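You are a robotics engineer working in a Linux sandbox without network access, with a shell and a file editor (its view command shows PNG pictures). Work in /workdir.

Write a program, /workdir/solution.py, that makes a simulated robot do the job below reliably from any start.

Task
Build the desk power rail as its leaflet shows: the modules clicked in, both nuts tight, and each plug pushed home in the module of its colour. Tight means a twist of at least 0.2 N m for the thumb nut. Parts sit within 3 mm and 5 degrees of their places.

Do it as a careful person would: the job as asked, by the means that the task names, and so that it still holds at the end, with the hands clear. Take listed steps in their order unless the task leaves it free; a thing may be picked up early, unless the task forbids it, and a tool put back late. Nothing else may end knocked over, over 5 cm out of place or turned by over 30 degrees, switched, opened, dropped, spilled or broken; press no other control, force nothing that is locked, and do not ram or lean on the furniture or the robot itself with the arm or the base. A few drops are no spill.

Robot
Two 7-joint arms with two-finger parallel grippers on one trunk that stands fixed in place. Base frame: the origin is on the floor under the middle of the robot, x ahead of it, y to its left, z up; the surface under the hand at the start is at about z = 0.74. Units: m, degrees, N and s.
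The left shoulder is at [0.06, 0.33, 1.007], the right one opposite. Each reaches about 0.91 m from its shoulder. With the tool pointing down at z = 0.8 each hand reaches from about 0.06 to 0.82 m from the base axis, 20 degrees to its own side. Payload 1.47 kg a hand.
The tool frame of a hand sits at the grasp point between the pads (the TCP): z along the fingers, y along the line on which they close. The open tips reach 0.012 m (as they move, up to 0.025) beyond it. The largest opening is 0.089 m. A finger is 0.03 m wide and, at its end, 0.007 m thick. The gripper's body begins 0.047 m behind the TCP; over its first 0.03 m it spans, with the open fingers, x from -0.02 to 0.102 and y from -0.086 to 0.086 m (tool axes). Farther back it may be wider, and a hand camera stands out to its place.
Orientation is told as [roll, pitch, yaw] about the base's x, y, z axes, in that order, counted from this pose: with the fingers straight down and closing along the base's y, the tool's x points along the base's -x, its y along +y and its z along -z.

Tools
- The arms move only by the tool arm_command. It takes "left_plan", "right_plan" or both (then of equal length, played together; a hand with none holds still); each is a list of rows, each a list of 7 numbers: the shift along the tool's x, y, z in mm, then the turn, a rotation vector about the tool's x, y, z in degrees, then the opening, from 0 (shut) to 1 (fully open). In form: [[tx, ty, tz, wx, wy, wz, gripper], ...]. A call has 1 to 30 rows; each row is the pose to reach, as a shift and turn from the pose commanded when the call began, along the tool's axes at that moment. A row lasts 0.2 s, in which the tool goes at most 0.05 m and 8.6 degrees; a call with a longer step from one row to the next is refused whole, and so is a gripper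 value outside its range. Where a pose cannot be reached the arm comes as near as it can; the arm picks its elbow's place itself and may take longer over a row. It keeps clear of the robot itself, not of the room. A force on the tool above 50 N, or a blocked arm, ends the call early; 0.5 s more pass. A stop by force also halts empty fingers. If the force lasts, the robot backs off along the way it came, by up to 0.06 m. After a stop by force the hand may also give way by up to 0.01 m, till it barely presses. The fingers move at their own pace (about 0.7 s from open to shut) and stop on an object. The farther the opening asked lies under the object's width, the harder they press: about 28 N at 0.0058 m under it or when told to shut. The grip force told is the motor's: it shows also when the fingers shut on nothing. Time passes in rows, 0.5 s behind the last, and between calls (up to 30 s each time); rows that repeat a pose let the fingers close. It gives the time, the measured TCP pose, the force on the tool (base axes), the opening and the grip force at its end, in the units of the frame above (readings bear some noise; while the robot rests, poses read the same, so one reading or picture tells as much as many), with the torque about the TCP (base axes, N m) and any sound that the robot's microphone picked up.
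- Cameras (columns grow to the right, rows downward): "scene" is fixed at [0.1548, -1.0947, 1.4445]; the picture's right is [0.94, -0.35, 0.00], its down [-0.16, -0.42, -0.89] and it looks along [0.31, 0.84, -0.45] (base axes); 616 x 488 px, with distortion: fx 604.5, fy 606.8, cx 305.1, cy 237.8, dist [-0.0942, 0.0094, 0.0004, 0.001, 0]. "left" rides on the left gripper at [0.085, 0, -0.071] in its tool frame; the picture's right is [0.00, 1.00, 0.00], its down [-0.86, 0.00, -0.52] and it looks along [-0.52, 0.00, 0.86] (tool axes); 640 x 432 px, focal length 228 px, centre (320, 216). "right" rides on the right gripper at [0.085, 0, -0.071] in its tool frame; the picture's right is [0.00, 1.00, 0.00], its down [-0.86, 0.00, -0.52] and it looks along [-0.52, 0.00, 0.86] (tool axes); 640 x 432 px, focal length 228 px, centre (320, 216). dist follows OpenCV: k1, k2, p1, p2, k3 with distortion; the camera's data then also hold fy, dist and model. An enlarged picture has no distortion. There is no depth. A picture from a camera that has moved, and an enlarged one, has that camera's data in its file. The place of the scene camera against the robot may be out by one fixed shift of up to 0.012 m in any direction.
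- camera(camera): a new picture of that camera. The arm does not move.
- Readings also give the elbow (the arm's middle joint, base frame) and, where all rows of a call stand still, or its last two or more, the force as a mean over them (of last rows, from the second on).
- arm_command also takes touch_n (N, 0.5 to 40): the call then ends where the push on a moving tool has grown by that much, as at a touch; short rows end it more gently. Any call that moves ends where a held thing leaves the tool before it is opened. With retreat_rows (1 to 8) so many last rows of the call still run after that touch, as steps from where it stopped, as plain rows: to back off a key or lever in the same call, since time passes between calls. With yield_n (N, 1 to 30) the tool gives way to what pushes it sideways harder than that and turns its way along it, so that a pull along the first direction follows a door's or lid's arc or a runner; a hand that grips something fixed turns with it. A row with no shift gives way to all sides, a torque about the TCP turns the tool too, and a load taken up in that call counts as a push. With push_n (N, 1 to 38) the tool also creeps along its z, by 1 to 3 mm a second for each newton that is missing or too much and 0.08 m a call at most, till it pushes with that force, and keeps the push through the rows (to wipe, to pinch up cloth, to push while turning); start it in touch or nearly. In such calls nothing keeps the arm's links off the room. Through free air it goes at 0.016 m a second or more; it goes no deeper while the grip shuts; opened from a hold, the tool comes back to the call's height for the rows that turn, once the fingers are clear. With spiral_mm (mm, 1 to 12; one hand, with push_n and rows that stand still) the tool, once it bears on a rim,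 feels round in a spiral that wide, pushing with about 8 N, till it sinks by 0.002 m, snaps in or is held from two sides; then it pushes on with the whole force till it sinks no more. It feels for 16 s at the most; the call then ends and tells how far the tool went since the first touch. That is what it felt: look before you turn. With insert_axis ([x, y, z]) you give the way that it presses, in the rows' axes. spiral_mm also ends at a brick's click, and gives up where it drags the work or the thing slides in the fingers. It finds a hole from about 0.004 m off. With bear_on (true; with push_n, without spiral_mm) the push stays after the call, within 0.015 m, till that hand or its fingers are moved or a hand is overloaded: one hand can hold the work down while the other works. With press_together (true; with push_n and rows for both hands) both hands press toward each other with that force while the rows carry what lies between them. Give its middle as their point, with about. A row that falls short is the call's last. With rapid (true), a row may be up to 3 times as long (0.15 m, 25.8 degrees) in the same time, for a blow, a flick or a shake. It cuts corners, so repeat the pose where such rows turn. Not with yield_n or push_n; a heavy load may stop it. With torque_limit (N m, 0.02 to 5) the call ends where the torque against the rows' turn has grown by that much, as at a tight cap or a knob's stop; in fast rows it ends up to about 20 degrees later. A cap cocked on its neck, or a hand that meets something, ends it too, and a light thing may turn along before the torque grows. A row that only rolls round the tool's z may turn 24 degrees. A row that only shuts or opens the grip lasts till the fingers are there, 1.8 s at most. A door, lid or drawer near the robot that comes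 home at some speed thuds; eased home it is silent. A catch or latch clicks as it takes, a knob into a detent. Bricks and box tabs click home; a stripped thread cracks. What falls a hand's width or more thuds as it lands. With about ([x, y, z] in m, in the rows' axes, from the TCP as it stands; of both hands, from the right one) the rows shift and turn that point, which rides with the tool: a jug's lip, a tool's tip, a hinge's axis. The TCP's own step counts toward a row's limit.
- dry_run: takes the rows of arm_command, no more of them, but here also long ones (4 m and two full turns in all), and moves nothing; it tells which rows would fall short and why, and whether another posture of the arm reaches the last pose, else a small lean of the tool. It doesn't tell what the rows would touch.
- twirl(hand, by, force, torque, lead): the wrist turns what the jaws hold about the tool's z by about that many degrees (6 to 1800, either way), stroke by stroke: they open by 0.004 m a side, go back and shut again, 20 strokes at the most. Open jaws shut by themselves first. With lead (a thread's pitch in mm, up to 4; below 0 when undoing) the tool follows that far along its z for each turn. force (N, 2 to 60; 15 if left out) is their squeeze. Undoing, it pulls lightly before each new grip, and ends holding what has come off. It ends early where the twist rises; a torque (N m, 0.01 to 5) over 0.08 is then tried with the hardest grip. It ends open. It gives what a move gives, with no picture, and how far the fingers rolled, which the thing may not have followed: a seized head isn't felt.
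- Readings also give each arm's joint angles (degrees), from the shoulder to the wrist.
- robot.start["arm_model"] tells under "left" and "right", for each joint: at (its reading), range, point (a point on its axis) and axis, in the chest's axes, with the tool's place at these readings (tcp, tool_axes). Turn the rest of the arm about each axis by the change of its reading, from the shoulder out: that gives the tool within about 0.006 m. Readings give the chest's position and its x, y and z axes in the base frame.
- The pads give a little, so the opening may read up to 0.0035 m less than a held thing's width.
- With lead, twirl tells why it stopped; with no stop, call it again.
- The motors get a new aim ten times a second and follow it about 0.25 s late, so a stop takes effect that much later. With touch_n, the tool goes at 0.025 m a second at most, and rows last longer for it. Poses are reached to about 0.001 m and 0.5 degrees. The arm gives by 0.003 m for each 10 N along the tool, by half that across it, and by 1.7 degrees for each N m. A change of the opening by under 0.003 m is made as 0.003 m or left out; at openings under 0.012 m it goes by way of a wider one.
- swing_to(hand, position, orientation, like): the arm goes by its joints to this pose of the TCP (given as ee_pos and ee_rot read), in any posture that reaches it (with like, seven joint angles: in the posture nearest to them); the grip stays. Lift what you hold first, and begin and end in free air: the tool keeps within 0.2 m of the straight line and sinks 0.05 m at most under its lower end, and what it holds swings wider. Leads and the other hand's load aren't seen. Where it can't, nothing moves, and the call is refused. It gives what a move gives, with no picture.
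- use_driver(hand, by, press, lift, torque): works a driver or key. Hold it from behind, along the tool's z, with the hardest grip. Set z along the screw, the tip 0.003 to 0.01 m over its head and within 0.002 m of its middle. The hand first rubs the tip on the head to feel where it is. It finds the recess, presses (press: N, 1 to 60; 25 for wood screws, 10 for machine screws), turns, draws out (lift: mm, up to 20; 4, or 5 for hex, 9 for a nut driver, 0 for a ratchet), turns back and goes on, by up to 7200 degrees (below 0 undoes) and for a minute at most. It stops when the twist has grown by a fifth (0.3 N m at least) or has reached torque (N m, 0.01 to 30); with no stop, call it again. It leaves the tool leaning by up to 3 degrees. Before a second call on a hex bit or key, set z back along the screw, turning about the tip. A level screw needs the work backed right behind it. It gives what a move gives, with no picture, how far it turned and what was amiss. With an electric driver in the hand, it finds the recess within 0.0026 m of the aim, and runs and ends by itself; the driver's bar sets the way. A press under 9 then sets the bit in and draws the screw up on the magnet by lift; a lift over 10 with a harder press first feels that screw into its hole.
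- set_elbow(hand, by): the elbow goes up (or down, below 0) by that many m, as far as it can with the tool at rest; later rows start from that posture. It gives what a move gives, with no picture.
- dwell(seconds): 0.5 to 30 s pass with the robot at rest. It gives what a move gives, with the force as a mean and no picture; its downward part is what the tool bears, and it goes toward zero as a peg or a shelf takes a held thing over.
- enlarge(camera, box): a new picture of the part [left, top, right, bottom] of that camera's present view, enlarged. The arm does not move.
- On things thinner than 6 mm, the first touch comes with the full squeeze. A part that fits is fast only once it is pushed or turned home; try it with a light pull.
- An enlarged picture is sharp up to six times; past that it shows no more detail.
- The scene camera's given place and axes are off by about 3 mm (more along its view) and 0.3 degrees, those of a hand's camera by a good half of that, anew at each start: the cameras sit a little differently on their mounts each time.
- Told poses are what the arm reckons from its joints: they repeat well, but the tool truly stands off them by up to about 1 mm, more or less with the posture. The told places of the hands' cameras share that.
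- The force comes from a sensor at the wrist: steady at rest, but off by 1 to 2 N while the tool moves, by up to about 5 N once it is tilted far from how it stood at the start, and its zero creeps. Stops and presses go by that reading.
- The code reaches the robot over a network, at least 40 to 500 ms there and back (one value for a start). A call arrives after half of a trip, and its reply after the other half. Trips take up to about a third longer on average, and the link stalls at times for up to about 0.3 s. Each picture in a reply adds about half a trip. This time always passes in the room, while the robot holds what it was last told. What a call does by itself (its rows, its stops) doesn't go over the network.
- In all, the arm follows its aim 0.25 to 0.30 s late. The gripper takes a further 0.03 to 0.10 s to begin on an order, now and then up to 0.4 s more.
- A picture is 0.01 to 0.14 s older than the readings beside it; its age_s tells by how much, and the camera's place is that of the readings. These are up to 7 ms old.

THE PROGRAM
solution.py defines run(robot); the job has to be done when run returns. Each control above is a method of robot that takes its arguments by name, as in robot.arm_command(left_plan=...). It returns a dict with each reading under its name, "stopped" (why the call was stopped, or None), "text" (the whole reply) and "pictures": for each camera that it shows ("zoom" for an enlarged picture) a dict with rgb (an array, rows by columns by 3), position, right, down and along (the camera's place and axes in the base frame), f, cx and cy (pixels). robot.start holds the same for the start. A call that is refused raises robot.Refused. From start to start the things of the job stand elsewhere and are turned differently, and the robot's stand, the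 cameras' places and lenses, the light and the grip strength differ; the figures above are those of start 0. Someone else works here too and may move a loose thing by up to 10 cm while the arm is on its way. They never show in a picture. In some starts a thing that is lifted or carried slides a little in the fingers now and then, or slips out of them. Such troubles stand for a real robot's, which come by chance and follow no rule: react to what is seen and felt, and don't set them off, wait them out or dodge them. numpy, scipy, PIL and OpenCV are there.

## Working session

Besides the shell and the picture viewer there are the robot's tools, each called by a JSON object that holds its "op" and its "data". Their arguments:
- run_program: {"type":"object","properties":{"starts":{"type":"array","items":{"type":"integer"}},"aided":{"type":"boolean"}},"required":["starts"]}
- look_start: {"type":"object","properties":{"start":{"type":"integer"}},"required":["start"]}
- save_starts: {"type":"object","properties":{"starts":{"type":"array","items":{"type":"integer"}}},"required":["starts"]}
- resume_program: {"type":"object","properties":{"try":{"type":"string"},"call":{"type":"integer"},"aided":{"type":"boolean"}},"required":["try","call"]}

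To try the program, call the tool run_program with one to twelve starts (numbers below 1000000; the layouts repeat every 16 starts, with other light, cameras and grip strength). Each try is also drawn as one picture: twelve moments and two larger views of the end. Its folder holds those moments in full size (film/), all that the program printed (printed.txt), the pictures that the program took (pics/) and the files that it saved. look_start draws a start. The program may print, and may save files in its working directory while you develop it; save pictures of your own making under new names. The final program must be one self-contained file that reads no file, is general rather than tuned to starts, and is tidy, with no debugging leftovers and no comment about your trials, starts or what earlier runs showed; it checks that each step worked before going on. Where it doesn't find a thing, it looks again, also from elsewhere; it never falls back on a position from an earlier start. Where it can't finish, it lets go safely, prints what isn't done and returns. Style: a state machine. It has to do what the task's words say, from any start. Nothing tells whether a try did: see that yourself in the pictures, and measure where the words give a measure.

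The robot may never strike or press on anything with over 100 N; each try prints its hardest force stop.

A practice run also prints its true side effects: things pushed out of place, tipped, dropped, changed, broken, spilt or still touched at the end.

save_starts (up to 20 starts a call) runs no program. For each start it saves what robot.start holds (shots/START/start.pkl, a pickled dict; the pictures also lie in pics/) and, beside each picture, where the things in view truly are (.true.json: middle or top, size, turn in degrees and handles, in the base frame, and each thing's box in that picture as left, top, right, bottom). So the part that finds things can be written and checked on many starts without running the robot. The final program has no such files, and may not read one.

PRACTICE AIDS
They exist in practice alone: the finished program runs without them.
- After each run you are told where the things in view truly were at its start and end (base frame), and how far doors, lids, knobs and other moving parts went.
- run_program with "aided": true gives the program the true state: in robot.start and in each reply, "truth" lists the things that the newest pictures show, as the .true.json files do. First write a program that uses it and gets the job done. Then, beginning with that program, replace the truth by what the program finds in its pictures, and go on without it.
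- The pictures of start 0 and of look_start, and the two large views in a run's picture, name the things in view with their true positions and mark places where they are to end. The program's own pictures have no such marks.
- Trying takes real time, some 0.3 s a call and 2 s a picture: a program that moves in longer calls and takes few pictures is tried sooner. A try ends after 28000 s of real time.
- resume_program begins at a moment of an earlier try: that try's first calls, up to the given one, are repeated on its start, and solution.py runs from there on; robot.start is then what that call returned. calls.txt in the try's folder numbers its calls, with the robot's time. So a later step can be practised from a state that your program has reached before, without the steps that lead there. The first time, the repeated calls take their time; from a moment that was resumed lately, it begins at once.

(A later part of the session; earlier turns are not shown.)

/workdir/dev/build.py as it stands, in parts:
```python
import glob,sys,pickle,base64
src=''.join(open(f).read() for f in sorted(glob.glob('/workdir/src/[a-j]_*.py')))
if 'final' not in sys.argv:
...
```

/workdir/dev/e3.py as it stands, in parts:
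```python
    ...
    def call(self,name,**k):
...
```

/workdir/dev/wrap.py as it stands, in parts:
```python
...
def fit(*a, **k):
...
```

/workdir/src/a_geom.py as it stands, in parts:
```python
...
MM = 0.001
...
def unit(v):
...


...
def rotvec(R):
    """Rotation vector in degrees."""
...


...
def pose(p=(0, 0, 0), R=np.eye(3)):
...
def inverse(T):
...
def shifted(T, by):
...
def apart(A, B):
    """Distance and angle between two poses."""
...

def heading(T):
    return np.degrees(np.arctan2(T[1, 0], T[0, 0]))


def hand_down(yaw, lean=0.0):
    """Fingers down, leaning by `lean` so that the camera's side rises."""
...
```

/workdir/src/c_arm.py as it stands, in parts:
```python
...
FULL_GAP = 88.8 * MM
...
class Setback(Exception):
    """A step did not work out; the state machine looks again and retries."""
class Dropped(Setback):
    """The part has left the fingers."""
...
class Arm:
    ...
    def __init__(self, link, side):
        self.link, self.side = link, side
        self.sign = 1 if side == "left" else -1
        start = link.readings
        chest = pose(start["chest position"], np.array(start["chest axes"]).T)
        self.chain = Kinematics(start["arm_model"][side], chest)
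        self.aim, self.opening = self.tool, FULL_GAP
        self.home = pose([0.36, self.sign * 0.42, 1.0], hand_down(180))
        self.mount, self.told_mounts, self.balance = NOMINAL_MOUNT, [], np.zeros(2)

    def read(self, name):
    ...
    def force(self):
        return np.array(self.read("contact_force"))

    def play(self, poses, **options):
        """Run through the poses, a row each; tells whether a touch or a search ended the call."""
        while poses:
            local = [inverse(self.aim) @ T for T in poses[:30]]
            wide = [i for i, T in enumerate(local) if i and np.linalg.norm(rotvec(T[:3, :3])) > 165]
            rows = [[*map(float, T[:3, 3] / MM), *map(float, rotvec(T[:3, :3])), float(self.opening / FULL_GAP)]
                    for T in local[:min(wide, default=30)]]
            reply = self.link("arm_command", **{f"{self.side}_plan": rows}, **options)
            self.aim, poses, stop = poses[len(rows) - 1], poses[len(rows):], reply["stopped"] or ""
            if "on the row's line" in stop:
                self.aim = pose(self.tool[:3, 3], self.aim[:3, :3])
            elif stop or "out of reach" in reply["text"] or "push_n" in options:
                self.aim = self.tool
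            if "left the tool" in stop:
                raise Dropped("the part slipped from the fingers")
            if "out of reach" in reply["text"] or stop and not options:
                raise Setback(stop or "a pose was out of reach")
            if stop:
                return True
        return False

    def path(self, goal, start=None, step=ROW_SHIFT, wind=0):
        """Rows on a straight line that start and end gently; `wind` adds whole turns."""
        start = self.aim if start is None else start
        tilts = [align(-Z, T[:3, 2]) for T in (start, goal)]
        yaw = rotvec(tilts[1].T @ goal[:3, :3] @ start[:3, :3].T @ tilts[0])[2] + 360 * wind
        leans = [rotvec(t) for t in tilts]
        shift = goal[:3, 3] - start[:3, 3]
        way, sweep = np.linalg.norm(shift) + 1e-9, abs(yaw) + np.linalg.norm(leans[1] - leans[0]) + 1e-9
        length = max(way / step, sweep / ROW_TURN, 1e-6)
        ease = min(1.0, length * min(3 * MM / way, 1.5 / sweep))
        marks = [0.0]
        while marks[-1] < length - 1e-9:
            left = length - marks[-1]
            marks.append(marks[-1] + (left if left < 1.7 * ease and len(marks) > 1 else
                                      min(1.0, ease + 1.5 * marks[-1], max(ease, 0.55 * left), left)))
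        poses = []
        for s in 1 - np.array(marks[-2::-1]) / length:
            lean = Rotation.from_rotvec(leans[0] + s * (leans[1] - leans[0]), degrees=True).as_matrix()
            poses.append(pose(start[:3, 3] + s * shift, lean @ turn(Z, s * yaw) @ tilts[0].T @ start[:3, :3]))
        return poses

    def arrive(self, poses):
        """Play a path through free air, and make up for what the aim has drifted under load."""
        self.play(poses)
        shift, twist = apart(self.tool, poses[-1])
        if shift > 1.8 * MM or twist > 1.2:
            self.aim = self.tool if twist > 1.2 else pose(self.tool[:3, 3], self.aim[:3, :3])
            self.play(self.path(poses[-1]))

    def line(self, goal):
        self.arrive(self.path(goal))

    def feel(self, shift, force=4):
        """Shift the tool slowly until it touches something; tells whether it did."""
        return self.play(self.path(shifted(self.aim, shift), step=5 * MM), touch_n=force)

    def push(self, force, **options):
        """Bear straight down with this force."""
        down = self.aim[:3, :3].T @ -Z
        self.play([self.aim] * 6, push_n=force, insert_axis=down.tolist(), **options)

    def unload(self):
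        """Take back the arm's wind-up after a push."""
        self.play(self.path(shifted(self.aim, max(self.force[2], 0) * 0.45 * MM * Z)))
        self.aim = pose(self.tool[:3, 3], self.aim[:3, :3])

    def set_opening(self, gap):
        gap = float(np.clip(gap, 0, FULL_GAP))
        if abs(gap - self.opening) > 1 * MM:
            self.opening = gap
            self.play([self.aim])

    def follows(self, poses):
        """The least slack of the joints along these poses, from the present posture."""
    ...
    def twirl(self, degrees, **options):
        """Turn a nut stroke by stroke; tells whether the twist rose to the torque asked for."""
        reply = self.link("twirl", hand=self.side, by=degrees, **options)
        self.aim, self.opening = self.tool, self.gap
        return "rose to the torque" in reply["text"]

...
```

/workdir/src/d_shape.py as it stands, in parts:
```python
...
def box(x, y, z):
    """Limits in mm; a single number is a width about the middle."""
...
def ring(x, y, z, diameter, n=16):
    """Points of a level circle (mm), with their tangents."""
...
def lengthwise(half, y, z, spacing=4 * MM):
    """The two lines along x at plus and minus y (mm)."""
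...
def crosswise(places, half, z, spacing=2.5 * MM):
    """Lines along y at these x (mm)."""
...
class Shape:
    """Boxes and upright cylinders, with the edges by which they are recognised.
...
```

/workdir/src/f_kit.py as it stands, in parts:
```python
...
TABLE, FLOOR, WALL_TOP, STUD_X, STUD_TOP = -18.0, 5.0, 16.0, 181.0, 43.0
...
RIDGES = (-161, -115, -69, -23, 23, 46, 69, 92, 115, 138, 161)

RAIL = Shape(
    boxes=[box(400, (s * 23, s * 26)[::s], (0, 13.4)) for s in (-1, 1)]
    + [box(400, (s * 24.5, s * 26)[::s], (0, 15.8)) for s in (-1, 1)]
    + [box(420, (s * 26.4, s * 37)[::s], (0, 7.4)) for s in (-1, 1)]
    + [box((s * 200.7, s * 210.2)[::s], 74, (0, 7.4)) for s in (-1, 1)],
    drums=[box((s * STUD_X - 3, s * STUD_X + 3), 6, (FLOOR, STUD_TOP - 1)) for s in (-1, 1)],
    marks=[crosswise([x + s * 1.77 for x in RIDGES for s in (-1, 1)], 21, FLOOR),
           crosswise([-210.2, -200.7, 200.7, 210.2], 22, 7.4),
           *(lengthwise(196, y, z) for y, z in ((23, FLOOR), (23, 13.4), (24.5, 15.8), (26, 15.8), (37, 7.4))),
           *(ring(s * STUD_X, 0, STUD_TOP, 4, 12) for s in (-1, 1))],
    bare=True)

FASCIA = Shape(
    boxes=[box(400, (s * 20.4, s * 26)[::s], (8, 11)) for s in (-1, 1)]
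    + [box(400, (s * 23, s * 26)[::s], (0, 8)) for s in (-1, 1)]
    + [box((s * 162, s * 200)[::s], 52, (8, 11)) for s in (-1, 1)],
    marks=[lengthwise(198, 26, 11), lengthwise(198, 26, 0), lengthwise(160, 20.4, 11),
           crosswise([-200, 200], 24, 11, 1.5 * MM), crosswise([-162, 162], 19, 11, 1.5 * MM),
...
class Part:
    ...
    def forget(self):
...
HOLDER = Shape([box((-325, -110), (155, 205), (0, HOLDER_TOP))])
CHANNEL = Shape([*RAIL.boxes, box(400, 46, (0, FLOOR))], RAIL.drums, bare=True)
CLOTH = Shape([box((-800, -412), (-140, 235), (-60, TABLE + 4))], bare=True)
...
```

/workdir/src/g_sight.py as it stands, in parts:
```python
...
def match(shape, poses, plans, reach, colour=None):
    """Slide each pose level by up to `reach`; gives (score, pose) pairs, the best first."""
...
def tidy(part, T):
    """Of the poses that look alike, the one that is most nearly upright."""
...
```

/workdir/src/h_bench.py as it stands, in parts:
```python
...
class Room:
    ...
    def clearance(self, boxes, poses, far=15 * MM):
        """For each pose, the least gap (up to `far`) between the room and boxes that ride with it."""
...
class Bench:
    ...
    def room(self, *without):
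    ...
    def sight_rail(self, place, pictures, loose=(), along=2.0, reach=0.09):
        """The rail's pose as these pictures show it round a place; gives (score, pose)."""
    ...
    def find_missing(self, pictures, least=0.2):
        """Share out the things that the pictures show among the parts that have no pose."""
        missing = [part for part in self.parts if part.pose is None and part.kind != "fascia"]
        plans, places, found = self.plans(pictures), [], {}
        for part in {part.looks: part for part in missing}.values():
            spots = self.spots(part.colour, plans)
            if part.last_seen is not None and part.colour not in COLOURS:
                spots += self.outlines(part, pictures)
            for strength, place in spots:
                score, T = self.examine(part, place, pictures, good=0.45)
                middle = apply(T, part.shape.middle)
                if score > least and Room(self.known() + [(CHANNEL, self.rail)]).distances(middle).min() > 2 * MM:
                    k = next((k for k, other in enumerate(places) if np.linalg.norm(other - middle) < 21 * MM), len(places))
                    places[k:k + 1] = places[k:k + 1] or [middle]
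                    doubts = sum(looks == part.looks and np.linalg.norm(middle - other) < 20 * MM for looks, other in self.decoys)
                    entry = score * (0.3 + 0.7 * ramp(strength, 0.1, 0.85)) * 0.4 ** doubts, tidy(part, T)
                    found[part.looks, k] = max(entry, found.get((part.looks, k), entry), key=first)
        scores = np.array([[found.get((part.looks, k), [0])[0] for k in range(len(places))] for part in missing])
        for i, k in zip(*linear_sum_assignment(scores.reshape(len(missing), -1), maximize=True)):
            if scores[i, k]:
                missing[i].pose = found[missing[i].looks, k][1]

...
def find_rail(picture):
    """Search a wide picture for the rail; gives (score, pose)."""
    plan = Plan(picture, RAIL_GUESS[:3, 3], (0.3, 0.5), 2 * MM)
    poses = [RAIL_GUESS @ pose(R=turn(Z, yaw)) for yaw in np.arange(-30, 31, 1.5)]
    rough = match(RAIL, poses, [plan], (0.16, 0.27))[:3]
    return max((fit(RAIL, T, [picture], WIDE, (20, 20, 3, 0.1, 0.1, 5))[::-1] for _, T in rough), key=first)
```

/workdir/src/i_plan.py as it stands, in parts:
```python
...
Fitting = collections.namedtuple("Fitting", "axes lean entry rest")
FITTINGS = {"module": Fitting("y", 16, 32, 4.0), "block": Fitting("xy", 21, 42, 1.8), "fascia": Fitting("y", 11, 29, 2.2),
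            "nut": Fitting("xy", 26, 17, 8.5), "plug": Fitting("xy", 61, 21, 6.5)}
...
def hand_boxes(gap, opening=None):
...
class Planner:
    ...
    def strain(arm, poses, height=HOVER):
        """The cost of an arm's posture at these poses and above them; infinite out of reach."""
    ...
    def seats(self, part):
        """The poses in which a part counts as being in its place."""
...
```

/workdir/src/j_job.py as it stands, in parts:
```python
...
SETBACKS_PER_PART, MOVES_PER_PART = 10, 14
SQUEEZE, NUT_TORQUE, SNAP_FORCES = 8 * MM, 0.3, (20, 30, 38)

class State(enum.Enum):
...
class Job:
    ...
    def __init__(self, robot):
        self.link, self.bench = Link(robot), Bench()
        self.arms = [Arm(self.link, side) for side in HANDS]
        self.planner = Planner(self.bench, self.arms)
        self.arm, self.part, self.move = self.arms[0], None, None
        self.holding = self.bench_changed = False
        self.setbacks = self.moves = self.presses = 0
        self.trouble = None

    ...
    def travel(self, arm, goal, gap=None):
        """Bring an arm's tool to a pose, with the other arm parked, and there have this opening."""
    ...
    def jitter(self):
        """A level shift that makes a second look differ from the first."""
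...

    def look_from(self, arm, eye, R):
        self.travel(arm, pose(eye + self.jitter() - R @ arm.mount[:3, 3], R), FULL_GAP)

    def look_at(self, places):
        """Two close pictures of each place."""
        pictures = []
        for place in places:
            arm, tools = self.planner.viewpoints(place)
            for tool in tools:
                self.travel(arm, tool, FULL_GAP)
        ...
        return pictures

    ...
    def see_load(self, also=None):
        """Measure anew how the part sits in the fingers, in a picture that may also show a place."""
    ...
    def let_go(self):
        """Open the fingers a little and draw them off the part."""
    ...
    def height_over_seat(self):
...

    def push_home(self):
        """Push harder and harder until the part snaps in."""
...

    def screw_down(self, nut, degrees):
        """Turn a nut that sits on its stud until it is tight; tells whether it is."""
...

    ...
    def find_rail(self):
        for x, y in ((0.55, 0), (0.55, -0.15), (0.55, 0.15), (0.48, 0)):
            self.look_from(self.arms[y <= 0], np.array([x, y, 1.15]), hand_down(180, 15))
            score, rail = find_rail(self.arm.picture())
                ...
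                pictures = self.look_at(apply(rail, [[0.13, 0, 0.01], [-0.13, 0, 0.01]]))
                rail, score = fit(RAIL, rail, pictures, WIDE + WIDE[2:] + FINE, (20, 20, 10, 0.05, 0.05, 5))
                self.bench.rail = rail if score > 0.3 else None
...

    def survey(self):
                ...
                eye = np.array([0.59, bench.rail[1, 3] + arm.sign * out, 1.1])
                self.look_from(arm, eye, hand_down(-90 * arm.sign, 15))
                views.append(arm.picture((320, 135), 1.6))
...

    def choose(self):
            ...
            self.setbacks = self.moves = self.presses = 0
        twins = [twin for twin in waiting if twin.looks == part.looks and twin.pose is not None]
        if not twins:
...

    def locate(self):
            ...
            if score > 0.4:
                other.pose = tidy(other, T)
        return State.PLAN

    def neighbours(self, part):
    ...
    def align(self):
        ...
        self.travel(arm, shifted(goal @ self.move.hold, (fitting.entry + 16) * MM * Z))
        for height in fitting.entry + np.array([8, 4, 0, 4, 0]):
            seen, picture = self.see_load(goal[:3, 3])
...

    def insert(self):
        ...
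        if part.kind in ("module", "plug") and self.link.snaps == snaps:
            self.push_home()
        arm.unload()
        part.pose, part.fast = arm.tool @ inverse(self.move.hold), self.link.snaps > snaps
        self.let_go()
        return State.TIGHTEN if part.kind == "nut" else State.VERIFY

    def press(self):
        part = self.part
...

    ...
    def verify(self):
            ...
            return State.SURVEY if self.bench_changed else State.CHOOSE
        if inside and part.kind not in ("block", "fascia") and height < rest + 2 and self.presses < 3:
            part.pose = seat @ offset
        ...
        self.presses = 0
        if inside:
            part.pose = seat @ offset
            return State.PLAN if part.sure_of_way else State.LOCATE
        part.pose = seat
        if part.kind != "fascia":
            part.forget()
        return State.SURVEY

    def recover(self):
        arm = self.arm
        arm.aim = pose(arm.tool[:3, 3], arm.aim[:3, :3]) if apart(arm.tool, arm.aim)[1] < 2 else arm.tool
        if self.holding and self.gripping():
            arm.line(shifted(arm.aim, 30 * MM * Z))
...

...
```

```bash
cd /workdir && cat > dev/ed.py <<'E'
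def sub(fn,a,b,n=1):
    fn='/workdir/'+fn; s=open(fn).read(); assert a in s,(fn,a); open(fn,'w').write(s.replace(a,b,n))
def between(fn,a,b,new):
    fn='/workdir/'+fn; s=open(fn).read(); i=s.index(a); j=s.index(b,i+1); open(fn,'w').write(s[:i]+new+s[j:])
E
python3 - <<'E'
exec(open('/workdir/dev/ed.py').read())
A='src/c_arm.py'; J='src/j_job.py'
sub(A,'''        self.home = pose(''','''        self.holding, self.arrivals, self.zero = False, 0, np.zeros(3)
        self.home = pose(''')
sub(A,'return np.array(self.read("contact_force"))','return np.array(self.read("contact_force")) - self.zero')
between(A,'    def play(self','    def path(self','''    def play(self, poses, **options):
        """Run through the poses, a row each; tells whether a touch or a search ended the call."""
        while poses:
            start, local = self.aim, [inverse(self.aim) @ T for T in poses[:30]]
            wide = [i for i, T in enumerate(local) if i and np.linalg.norm(rotvec(T[:3, :3])) > 165]
            rows = [[*map(float, T[:3, 3] / MM), *map(float, rotvec(T[:3, :3])), float(self.opening / FULL_GAP)]
                    for T in local[:min(wide, default=30)]]
            reply = self.link("arm_command", **{f"{self.side}_plan": rows}, **options)
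            self.aim, poses, stop = poses[len(rows) - 1], poses[len(rows):], reply["stopped"] or ""
            short = "out of reach" in reply["text"]
            if "on the row's line" in stop:
                way = unit((self.aim - start)[:3, 3])
                self.aim = shifted(self.aim, way * (way @ (self.tool - self.aim)[:3, 3]))
            elif stop or short:
                self.aim, self.arrivals = self.tool, 0
            if "left the tool" in stop and self.holding:
                raise Dropped("the part slipped from the fingers")
            if short or stop and not options and "left the tool" not in stop:
                raise Setback(stop or "a pose was out of reach")
            if stop:
                return True
        return False

''')
between(A,'    def arrive(self','    def set_opening','''    def arrive(self, poses):
        """Play a path through free air; what the readings show of a drift of the aim is averaged in."""
        for _ in range(3):
            self.play(poses)
            shift, twist = apart(self.tool, poses[-1])
            astray = shift > 2 * MM or twist > 1.2
            self.arrivals = 1 if astray else self.arrivals + 1
            self.aim = blend(self.aim, self.tool, max(1 / self.arrivals, 0.15))
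            if not astray:
                break
            poses = self.path(poses[-1])
        self.zero = self.zero + self.force

    def line(self, goal):
        self.arrive(self.path(goal))

    def feel(self, shift, force=4):
        """Shift the tool slowly until it touches something; tells whether it did."""
        return self.play(self.path(shifted(self.aim, shift), step=5 * MM), touch_n=force)

    def push(self, force, **options):
        """Bear straight down with this force, easing off what presses sideways."""
        eased = self.aim if options else shifted(self.aim, self.force * [1, 1, 0] * 0.2 * MM)
        self.play([eased] * 5, push_n=force, insert_axis=(self.aim[:3, :3].T @ -Z).tolist(), **options)

    def unload(self):
        """Take back the arm's wind-up after a push."""
        wound = self.aim
        self.play(self.path(pose([*self.tool[:2, 3], wound[2, 3] + max(self.force[2], 0) * 0.45 * MM], wound[:3, :3])))
        self.aim, self.arrivals = pose([*self.aim[:2, 3], self.tool[2, 3]], self.aim[:3, :3]), 0

''')
sub(A,'self.aim, self.opening = self.tool, self.gap\n','self.aim, self.opening, self.arrivals = self.tool, self.gap, 0\n')
sub('src/a_geom.py','def heading','''def blend(A, B, share):
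    """The pose that lies this share of the way from A to B."""
    R = Rotation.from_rotvec(share * rotvec(B[:3, :3] @ A[:3, :3].T), degrees=True).as_matrix()
    return pose(A[:3, 3] + share * (B - A)[:3, 3], R @ A[:3, :3])


def heading''')

between('src/f_kit.py','RAIL = Shape(','FASCIA = Shape(','''RAIL = Shape(
    boxes=[box(400, (s * 23, s * 26)[::s], (0, 13.4)) for s in (-1, 1)]
    + [box(400, (s * 24.5, s * 26)[::s], (0, 15.8)) for s in (-1, 1)],
    drums=[box((s * STUD_X - 3, s * STUD_X + 3), 6, (FLOOR, STUD_TOP - 1)) for s in (-1, 1)],
    marks=[crosswise([x + s * 1.77 for x in RIDGES for s in (-1, 1)], 21, FLOOR),
           *(lengthwise(196, y, z) for y, z in ((23, FLOOR), (23, 13.4), (24.5, 15.8), (26, 15.8))),
           *(ring(s * STUD_X, 0, STUD_TOP, 4, 12) for s in (-1, 1))],
    bare=True)

NESTED_RAIL = Shape(
    boxes=[*RAIL.boxes, *(box(420, (s * 26.4, s * 37)[::s], (0, 7.4)) for s in (-1, 1)),
           *(box((s * 200.7, s * 210.2)[::s], 74, (0, 7.4)) for s in (-1, 1))],
    drums=RAIL.drums,
    marks=[RAIL.lines, crosswise([-210.2, -200.7, 200.7, 210.2], 22, 7.4), lengthwise(196, 37, 7.4)],
    bare=True)

''')
sub('src/f_kit.py','CHANNEL = Shape([*RAIL.boxes,','CHANNEL = Shape([*NESTED_RAIL.boxes,')
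sub('src/h_bench.py','rough = match(RAIL,','rough = match(NESTED_RAIL,'); sub('src/h_bench.py','max((fit(RAIL, T','max((fit(NESTED_RAIL, T')
sub(J,'fit(RAIL, rail','fit(NESTED_RAIL, rail')
sub('src/h_bench.py','''        scores = np.array([[found.get((part.looks, k), [0])[0] for k in range(len(places))] for part in missing])
        for i, k in zip(*linear_sum_assignment(scores.reshape(len(missing), -1), maximize=True)):''','''        scores = np.array([[found.get((part.looks, k), [0])[0] for k in range(len(places))] for part in missing])
        for i, k in zip(*linear_sum_assignment(scores.reshape(len(missing), len(places)), maximize=True)):''')

s=open('/workdir/'+J).read()
s=s.replace('self.holding = self.bench_changed = False','self.bench_changed = False').replace('self.holding','self.arm.holding')
open('/workdir/'+J,'w').write(s)
sub(J,'SNAP_FORCES = 8 * MM, 0.3, (20, 30, 38)','PUSHES = 8 * MM, 0.3, (8, 15, 22, 28, 33, 38, 38)')
between(J,'    def look_from','    def look_at(','''    def look_from(self, arm, eye, yaw):
        """Bring an arm's camera to a place, with the hand turned about this way."""
        turns = [hand_down(yaw + extra, 15) for extra in (0, 15, -15, 30, -30)]
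        tools = np.array([pose(eye + self.jitter() - R @ arm.mount[:3, 3], R) for R in turns])
        self.travel(arm, tools[np.argmin(self.planner.strain(arm, tools, 0) + 0.4 * np.arange(5))], FULL_GAP)

''')
sub(J,'np.array([x, y, 1.15]), hand_down(180, 15))','np.array([x, y, 1.15]), 180)')
sub(J,'self.look_from(arm, eye, hand_down(-90 * arm.sign, 15))','self.look_from(arm, eye, -90 * arm.sign)')
between(J,'    def push_home','    def screw_down','''    def push_home(self, snaps):
        """Push harder and harder until the count of snaps has passed this one and the push is firm."""
        for force in PUSHES:
            self.arm.push(force)
            self.part.fast = self.part.fast or self.link.snaps > snaps
            if self.part.fast and force > 20:
                break

''')
between(J,'        for height in fitting.entry','    def press(self','''        for height in (fitting.entry + 4, fitting.entry):
            seen, picture = self.see_load(goal[:3, 3])
            load = picture.tool @ inverse(self.move.hold)
            score, rail = bench.sight_rail(goal[:3, 3], [picture], [(part.shape, load)], 0.01 if part.kind == "fascia" else 2.0)
            if not seen or score < 0.15:
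                raise Setback("the part or its seat is not to be made out")
            seat = rail @ inverse(bench.rail) @ goal
            if part.kind == "nut":
                seat = pose(seat[:3, 3], align(load[:3, 2], Z) @ load[:3, :3])
            tool = seat @ self.move.hold
            if bench.room(part).clearance(hand_boxes(self.move.width), [bench.rail @ inverse(rail) @ tool])[0] < -0.5 * MM:
                raise Setback("the part has shifted too far in the fingers")
            arm.line(shifted(tool, height * MM * Z))
        self.move = self.move._replace(goal=seat)
        return State.INSERT

    def insert(self):
        arm, part, fitting = self.arm, self.part, FITTINGS[self.part.kind]
        snaps, hold = self.link.snaps, self.move.hold
        for spiral in (2.5, 2.5, 5, None):
            arm.feel(-(self.height_over_seat() + 1.5) * MM * Z, 5)
            if self.height_over_seat() > fitting.rest:
                arm.push(7)
            if self.height_over_seat() < fitting.rest:
                break
            arm.unload()
            if spiral is None:
                raise Setback(f"the {part.name} does not go in")
            arm.push(10, spiral_mm=spiral)
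            upright = pose((arm.tool @ inverse(hold))[:3, 3], self.move.goal[:3, :3])
            arm.play(arm.path(upright @ hold))
        if part.kind in ("module", "plug"):
            self.push_home(snaps)
        arm.unload()
        part.pose = arm.tool @ inverse(hold)
        self.let_go()
        return State.TIGHTEN if part.kind == "nut" else State.VERIFY

''')
sub(J,'''            self.push_home()
            arm.unload()
        part.fast = self.link.snaps > snaps
''','''            self.push_home(snaps)
            arm.unload()
''')
sub(J,'''        twins = [twin for''','''        if part.fast:
            return State.VERIFY
        twins = [twin for''')
sub(J,'''                other.pose = tidy(other, T)
        return State.PLAN''','''                other.pose = tidy(other, T)
        in_seat = part.sure_of_way and any(np.less(apart(part.pose, seat), (5 * MM, 8)).all() for seat in self.planner.seats(part))
        return State.VERIFY if in_seat else State.PLAN''')
between(J,'        if inside and part.kind not in ("block"','    def recover','''        if inside:
            part.pose = seat @ offset
            if part.kind not in ("block", "fascia") and (part.fast or height < rest + 2 and self.presses < 3):
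                return State.TIGHTEN if part.kind == "nut" else State.PRESS
            self.presses = 0
            return State.PLAN
        self.presses, part.pose = 0, seat
        if part.kind != "fascia":
            part.forget()
        return State.SURVEY

''')
sub('src/i_plan.py','Fitting("y", 16, 32, 4.0)','Fitting("y", 16, 32, 4.5)')
E
python3 dev/build.py
```

```text
(no output)
```

{"op": "run_program", "data": {"starts": [32,33,34,37], "aided": true}}

```text
start 32: the program ran to its end; ended at 3129 s after 1372 calls; force stops 0; side effects: none; picture: runs/012_start32/film.png
truly, at the start (base frame, m): end block middle [0.526, -0.182, 0.769], turned 132.0 degrees; end block middle [0.743, -0.161, 0.769], turned 17.0 degrees; rail fascia middle [0.625, 0.065, 0.763], turned -90.0 degrees; switch module middle [0.688, 0.444, 0.774], turned 78.0 degrees; white socket module middle [0.605, 0.445, 0.772], turned 3.0 degrees; white socket module middle [0.705, 0.105, 0.772], turned -58.0 degrees; red socket module middle [0.462, 0.286, 0.772], turned -161.0 degrees; blank module middle [0.693, -0.338, 0.763], turned -90.0 degrees; usb module middle [0.43, -0.219, 0.759], turned -172.0 degrees; phone module middle [0.596, -0.378, 0.751], turned -3.0 degrees; network module middle [0.746, -0.322, 0.769], turned -105.0 degrees; audio module middle [0.593, -0.247, 0.769], turned 88.0 degrees; video module middle [0.522, -0.285, 0.769], turned 66.0 degrees; thumb nut middle [0.681, -0.211, 0.765], turned 28.0 degrees; thumb nut middle [0.755, -0.257, 0.765], turned 51.0 degrees; red charger middle [0.71, 0.365, 0.787], turned -90.0 degrees
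truly, at the end (base frame, m): end block middle [0.533, -0.116, 0.774], turned 90.0 degrees; end block middle [0.532, 0.246, 0.774], turned 90.0 degrees; rail fascia middle [0.532, 0.064, 0.782], turned -90.0 degrees; switch module middle [0.532, 0.203, 0.779], turned -90.0 degrees; white socket module middle [0.532, 0.157, 0.777], turned 90.0 degrees; white socket module middle [0.532, 0.111, 0.777], turned 90.0 degrees; red socket module middle [0.532, 0.065, 0.777], turned -90.0 degrees; blank module middle [0.532, 0.03, 0.777], turned 90.0 degrees; usb module middle [0.532, 0.007, 0.777], turned -90.0 degrees; phone module middle [0.532, -0.016, 0.777], turned -90.0 degrees; network module middle [0.532, -0.039, 0.777], turned -90.0 degrees; audio module middle [0.532, -0.062, 0.777], turned -90.0 degrees; video module middle [0.532, -0.085, 0.777], turned -89.0 degrees; thumb nut middle [0.532, 0.246, 0.795], turned 149.0 degrees; thumb nut middle [0.532, -0.116, 0.795], turned 169.0 degrees; red charger middle [0.533, 0.065, 0.8], turned -90.0 degrees
The power rail is built.

start 33: the program ran to its end; ended at 2558 s after 945 calls; force stops 1, the hardest at 55 N; side effects: none; picture: runs/012_start33/film.png
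truly, at the start (base frame, m): end block middle [0.75, -0.197, 0.769], turned -22.0 degrees; end block middle [0.731, -0.086, 0.769], turned 47.0 degrees; rail fascia middle [0.625, -0.085, 0.763], turned -90.0 degrees; switch module middle [0.597, 0.241, 0.774], turned 164.0 degrees; white socket module middle [0.671, 0.301, 0.772], turned 81.0 degrees; white socket module middle [0.458, 0.118, 0.772], turned 167.0 degrees; red socket module middle [0.696, -0.011, 0.772], turned -45.0 degrees; blank module middle [0.458, -0.411, 0.769], turned 171.0 degrees; usb module middle [0.747, -0.513, 0.754], turned -113.0 degrees; phone module middle [0.417, -0.358, 0.754], turned -150.0 degrees; network module middle [0.51, -0.34, 0.772], turned -90.0 degrees; audio module middle [0.509, -0.452, 0.769], turned 179.0 degrees; video module middle [0.733, -0.345, 0.769], turned -57.0 degrees; thumb nut middle [0.65, -0.389, 0.765], turned -40.0 degrees; thumb nut middle [0.664, -0.468, 0.765], turned 21.0 degrees; red charger middle [0.71, 0.215, 0.787], turned -90.0 degrees
truly, at the end (base frame, m): end block middle [0.531, -0.267, 0.774], turned 90.0 degrees; end block middle [0.53, 0.096, 0.774], turned 90.0 degrees; rail fascia middle [0.53, -0.085, 0.782], turned -90.0 degrees; switch module middle [0.53, 0.052, 0.779], turned -90.0 degrees; white socket module middle [0.53, 0.006, 0.777], turned -90.0 degrees; white socket module middle [0.53, -0.04, 0.777], turned -90.0 degrees; red socket module middle [0.531, -0.086, 0.777], turned -90.0 degrees; blank module middle [0.531, -0.12, 0.777], turned 90.0 degrees; usb module middle [0.531, -0.143, 0.777], turned -90.0 degrees; phone module middle [0.531, -0.166, 0.777], turned -90.0 degrees; network module middle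 [0.531, -0.189, 0.777], turned -90.0 degrees; audio module middle [0.531, -0.211, 0.777], turned -90.0 degrees; video module middle [0.531, -0.235, 0.777], turned -90.0 degrees; thumb nut middle [0.53, 0.096, 0.795], turned 72.0 degrees; thumb nut middle [0.531, -0.266, 0.795], turned 143.0 degrees; red charger middle [0.531, -0.086, 0.8], turned -90.0 degrees
The power rail is built.

start 34: the program ran to its end; ended at 2174 s after 946 calls; force stops 0; side effects: none; picture: runs/012_start34/film.png
truly, at the start (base frame, m): end block middle [0.743, 0.013, 0.769], turned -54.0 degrees; end block middle [0.733, -0.198, 0.769], turned -120.0 degrees; rail fascia middle [0.625, 0.015, 0.763], turned -90.0 degrees; switch module middle [0.486, 0.293, 0.774], turned -159.0 degrees; white socket module middle [0.522, 0.401, 0.772], turned 127.0 degrees; white socket module middle [0.606, 0.275, 0.772], turned 104.0 degrees; red socket module middle [0.437, 0.07, 0.764], turned 7.0 degrees; blank module middle [0.46, -0.391, 0.751], turned 77.0 degrees; usb module middle [0.6, -0.372, 0.769], turned -68.0 degrees; phone module middle [0.649, -0.242, 0.769], turned 174.0 degrees; network module middle [0.517, -0.437, 0.751], turned 21.0 degrees; audio module middle [0.681, 0.06, 0.769], turned 172.0 degrees; video module middle [0.554, -0.317, 0.769], turned -114.0 degrees; thumb nut middle [0.415, -0.273, 0.747], turned -44.0 degrees; thumb nut middle [0.735, -0.368, 0.765], turned 76.0 degrees; red charger middle [0.71, 0.315, 0.787], turned -90.0 degrees
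truly, at the end (base frame, m): end block middle [0.531, -0.167, 0.774], turned -90.0 degrees; rail fascia middle [0.531, 0.014, 0.782], turned -90.0 degrees; switch module middle [0.532, 0.153, 0.779], turned 91.0 degrees; white socket module middle [0.532, 0.106, 0.777], turned -90.0 degrees; white socket module middle [0.532, 0.06, 0.777], turned -90.0 degrees; red socket module middle [0.532, 0.014, 0.777], turned -90.0 degrees; blank module middle [0.532, -0.02, 0.777], turned -90.0 degrees; usb module middle [0.532, -0.043, 0.777], turned -90.0 degrees; phone module middle [0.532, -0.066, 0.777], turned -90.0 degrees; network module middle [0.532, -0.089, 0.777], turned -90.0 degrees; audio module middle [0.532, -0.112, 0.777], turned -90.0 degrees; video module middle [0.532, -0.135, 0.777], turned -90.0 degrees; thumb nut middle [0.532, 0.196, 0.795], turned 43.0 degrees; thumb nut middle [0.532, -0.166, 0.795], turned -165.0 degrees; red charger middle [0.532, 0.014, 0.8], turned -90.0 degrees; orange usb stick middle [0.532, -0.043, 0.799], turned -90.0 degrees
The power rail is built.

start 37: the program ran to its end; ended at 4018 s after 1759 calls; force stops 1, the hardest at 50 N; side effects: none; picture: runs/012_start37/film.png
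truly, at the start (base frame, m): end block middle [0.725, -0.024, 0.769], turned -3.0 degrees; end block middle [0.699, 0.086, 0.769], turned 159.0 degrees; rail fascia middle [0.625, 0.115, 0.763], turned -90.0 degrees; switch module middle [0.491, 0.378, 0.774], turned 31.0 degrees; white socket module middle [0.609, 0.385, 0.772], turned -7.0 degrees; white socket module middle [0.487, 0.535, 0.763], turned -99.0 degrees; red socket module middle [0.695, 0.473, 0.772], turned -137.0 degrees; blank module middle [0.51, -0.195, 0.772], turned -90.0 degrees; usb module middle [0.701, -0.292, 0.761], turned -90.0 degrees; phone module middle [0.584, -0.228, 0.769], turned -146.0 degrees; network module middle [0.432, -0.17, 0.76], turned -177.0 degrees; audio module middle [0.651, -0.147, 0.769], turned -144.0 degrees; video module middle [0.504, -0.156, 0.769], turned 104.0 degrees; thumb nut middle [0.739, -0.167, 0.765], turned 8.0 degrees; thumb nut middle [0.734, -0.215, 0.765], turned 24.0 degrees; red charger middle [0.71, 0.415, 0.787], turned -90.0 degrees
truly, at the end (base frame, m): end block middle [0.533, -0.066, 0.774], turned -90.0 degrees; end block middle [0.532, 0.296, 0.774], turned 90.0 degrees; rail fascia middle [0.532, 0.114, 0.782], turned -90.0 degrees; switch module middle [0.532, 0.253, 0.779], turned -90.0 degrees; white socket module middle [0.533, 0.161, 0.777], turned -90.0 degrees; white socket module middle [0.533, 0.207, 0.777], turned -90.0 degrees; red socket module middle [0.533, 0.115, 0.777], turned -90.0 degrees; blank module middle [0.533, 0.08, 0.777], turned -90.0 degrees; usb module middle [0.533, 0.057, 0.777], turned -90.0 degrees; phone module middle [0.533, 0.034, 0.777], turned -90.0 degrees; network module middle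 [0.533, 0.011, 0.777], turned -90.0 degrees; audio module middle [0.533, -0.012, 0.777], turned -90.0 degrees; video module middle [0.533, -0.035, 0.777], turned -90.0 degrees; thumb nut middle [0.532, 0.296, 0.795], turned 158.0 degrees; thumb nut middle [0.533, -0.066, 0.795], turned 144.0 degrees; red charger middle [0.533, 0.115, 0.8], turned -90.0 degrees
The power rail is built.
```

```bash
cd /workdir && cat > dev/summ.py <<'E'
import sys,glob,re
for d in sorted(glob.glob('/workdir/runs/%s_*/'%sys.argv[1])):
    L=open(d+'log.txt').read().split('\n'); out=[]; call=0; last=None
    for l in L:
        m=re.match(r'([A-Z_]+) (.*?)\s+call (\d+) t(\d+) real (\d+)',l)
        if m:
            call=m[3]; last=m
            if m[1] in('PRESS','SURVEY','PREPARE') and int(call)>30: out.append(f'{m[1]}:{m[2][:12]}@{call}')
        if 'SETBACK' in l: out.append(f'\n   !{call}'+l[11:110])
        if 'spiral' in l: out.append('sp:%s@%s'%(last[2][:10],l.split()[0]))
        for w in ('pop','thud','crack','above 50','blocked','out of reach','too high','exceed'):
            if w in l and l.startswith('    #'): out.append(f'<{w}{l.split()[0]}>')
        if l.startswith(('END','Traceback')): out.append('\n   '+l[:200])
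    print(d[14:-1],'t',last[4],'real',last[5],' '.join(out))
E
python3 dev/summ.py 012; grep -h "heard" runs/012_*/log.txt | grep -o "heard[^']*" | sort | uniq -c;  grep -h -o "stopped[^']*" runs/012_*/log.txt | sed 's/in row [0-9]* ([a-z]* hand)//' | sort | uniq -c
```

```text
012_start32 t 3124 real 4731 
   !42 PICK switch module the switch module has moved sp:second whi@#161 sp:second whi@#166 sp:blank modu@#247 SURVEY:blank module@265 
   !288 PICK blank module the fingers missed the blank module SURVEY:blank module@305 SURVEY:blank module@331 sp:blank modu@#368 sp:usb module@#438 sp:network mo@#556 sp:network mo@#561 
   !579 PICK network module the network module has moved sp:network mo@#602 SURVEY:network modu@620 SURVEY:network modu@647 SURVEY:network modu@673 SURVEY:network modu@699 SURVEY:network modu@725 SURVEY:network modu@751 SURVEY:network modu@777 SURVEY:network modu@803 sp:network mo@#859 PRESS:network modu@877 PRESS:network modu@894 sp:video modu@#995 sp:first end @#1049 PRESS:network test@1308 PRESS:network test@1322 sp:video stic@#1356 
   END could not take the part: the network module has moved []
012_start33 t 2554 real 4402 sp:switch mod@#57 sp:switch mod@#62 sp:first whit@#96 sp:red socket@#157 sp:blank modu@#226 sp:blank modu@#259 PRESS:blank module@277 sp:usb module@#309 sp:phone modu@#381 sp:network mo@#416 sp:network mo@#421 sp:audio modu@#475 sp:audio modu@#480 sp:video modu@#532 sp:video modu@#537 sp:first end @#569 sp:first end @#595 
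   !591 INSERT first end block stopped in row 5 (left hand): the force on the tool passed its limit at 55  sp:second thu@#751 sp:red charge@#801 sp:usb stick@#837 PRESS:network test@882 PRESS:network test@895 sp:video stic@#929 
   END could not put the part in: stopped in row 5 (left hand): the force on the tool passed its limit at 55 N (the readings are from after the stop); the commanded pose is now the measured one []
012_start34 t 2170 real 3426 sp:switch mod@#57 sp:switch mod@#62 sp:first whit@#96 sp:first whit@#101 sp:first whit@#106 sp:second whi@#140 sp:red socket@#173 sp:phone modu@#321 sp:network mo@#374 sp:network mo@#379 sp:network mo@#384 
   !444 ALIGN audio module there is no way to the pose sp:audio modu@#471 sp:video modu@#522 sp:first end @#579 sp:red charge@#791 sp:usb stick@#826 
   !854 ALIGN network tester there is no way to the pose 
   !872 ALIGN network tester there is no way to the pose 
   END could not line the part up over its seat: there is no way to the pose []
012_start37 t 4011 real 6947 
   !21 SURVEY  there is no way to the pose SURVEY:@32 
   !32 SURVEY  there is no way to the pose SURVEY:@34 
   !34 SURVEY  there is no way to the pose SURVEY:@36 
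   !36 SURVEY  there is no way to the pose SURVEY:@38 sp:switch mod@#74 PRESS:switch modul@88 sp:first whit@#138 sp:first whit@#143 
   !167 ALIGN second white socket module the part slipped from the fingers SURVEY:second white@174 
   !174 SURVEY second white socket module there is no way to the pose SURVEY:second white@185 
   !185 SURVEY second white socket module there is no way to the pose SURVEY:second white@187 
   !187 SURVEY second white socket module there is no way to the pose SURVEY:second white@189 sp:second whi@#246 sp:second whi@#251 sp:red socket@#304 sp:blank modu@#338 PRESS:blank module@356 PRESS:blank module@373 PRESS:blank module@390 SURVEY:blank module@407 
   !407 SURVEY blank module there is no way to the pose 
   !418 CHOOSE blank module the blank module is not to be seen SURVEY:blank module@418 
   !418 SURVEY blank module there is no way to the pose SURVEY:blank module@420 
   !420 SURVEY blank module there is no way to the pose SURVEY:blank module@422 sp:blank modu@#459 <out of reach#496> 
   !495 PICK usb module a pose was out of reach <out of reach#497> 
   !496 RECOVER usb module a pose was out of reach <out of reach#498> 
   !497 RECOVER usb module a pose was out of reach <out of reach#499> 
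   !498 RECOVER usb module a pose was out of reach sp:phone modu@#568 SURVEY:phone module@586 
   !586 SURVEY phone module there is no way to the pose 
   !597 CHOOSE phone module the phone module is not to be seen SURVEY:phone module@597 sp:phone modu@#634 SURVEY:phone module@652 
   !652 SURVEY phone module there is no way to the pose 
   !663 CHOOSE phone module the phone module is not to be seen SURVEY:phone module@663 sp:phone modu@#699 PRESS:phone module@713 PRESS:phone module@726 sp:network mo@#771 PRESS:network modu@785 PRESS:network modu@793 sp:video modu@#887 PRESS:video module@905 PRESS:video module@922 PRESS:video module@939 sp:video modu@#971 PRESS:video module@989 PRESS:video module@1006 PRESS:video module@1023 sp:video modu@#1055 sp:video modu@#1060 PRESS:video module@1078 PRESS:video module@1095 PRESS:video module@1112 
   !1129 PICK video module the video module has moved PRESS:video module@1141 PRESS:video module@1158 PRESS:video module@1175 sp:video modu@#1207 PRESS:video module@1253 PRESS:video module@1270 sp:first end @#1308 sp:second end@#1338 sp:second end@#1364 sp:second end@#1390 
   !1386 INSERT second end block stopped in row 4 (right hand): the force on the tool passed its limit at 5 
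   !1398 LOCATE second end block the second end block is not where it was seen SURVEY:second end b@1404 
   !1404 SURVEY second end block there is no way to the pose SURVEY:second end b@1415 sp:second end@#1454 sp:second end@#1479 sp:fascia@#1515 sp:red charge@#1649 sp:video stic@#1740 
   END could not look over the bench for the loose parts: there is no way to the pose []
     56 heard: snap
     46 stopped : it sank and bears again, or is held from two sides
    217 stopped : the force on the tool changed by as much as was asked
      1 stopped : the force on the tool passed its limit at 50 N (the readings are from after the stop)
      1 stopped : the force on the tool passed its limit at 50 N (the readings are from after the stop); the commanded pose is now the measured one
      1 stopped : the force on the tool passed its limit at 55 N (the readings are from after the stop)
      1 stopped : the force on the tool passed its limit at 55 N (the readings are from after the stop); the commanded pose is now the measured one
      1 stopped : the force on the tool passed its limit at 55 N (the readings are from after the stop); the commanded pose is now the measured one []
      1 stopped : the held thing left the tool
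     12 stopped: the twist at the wrist rose to the torque asked for
```

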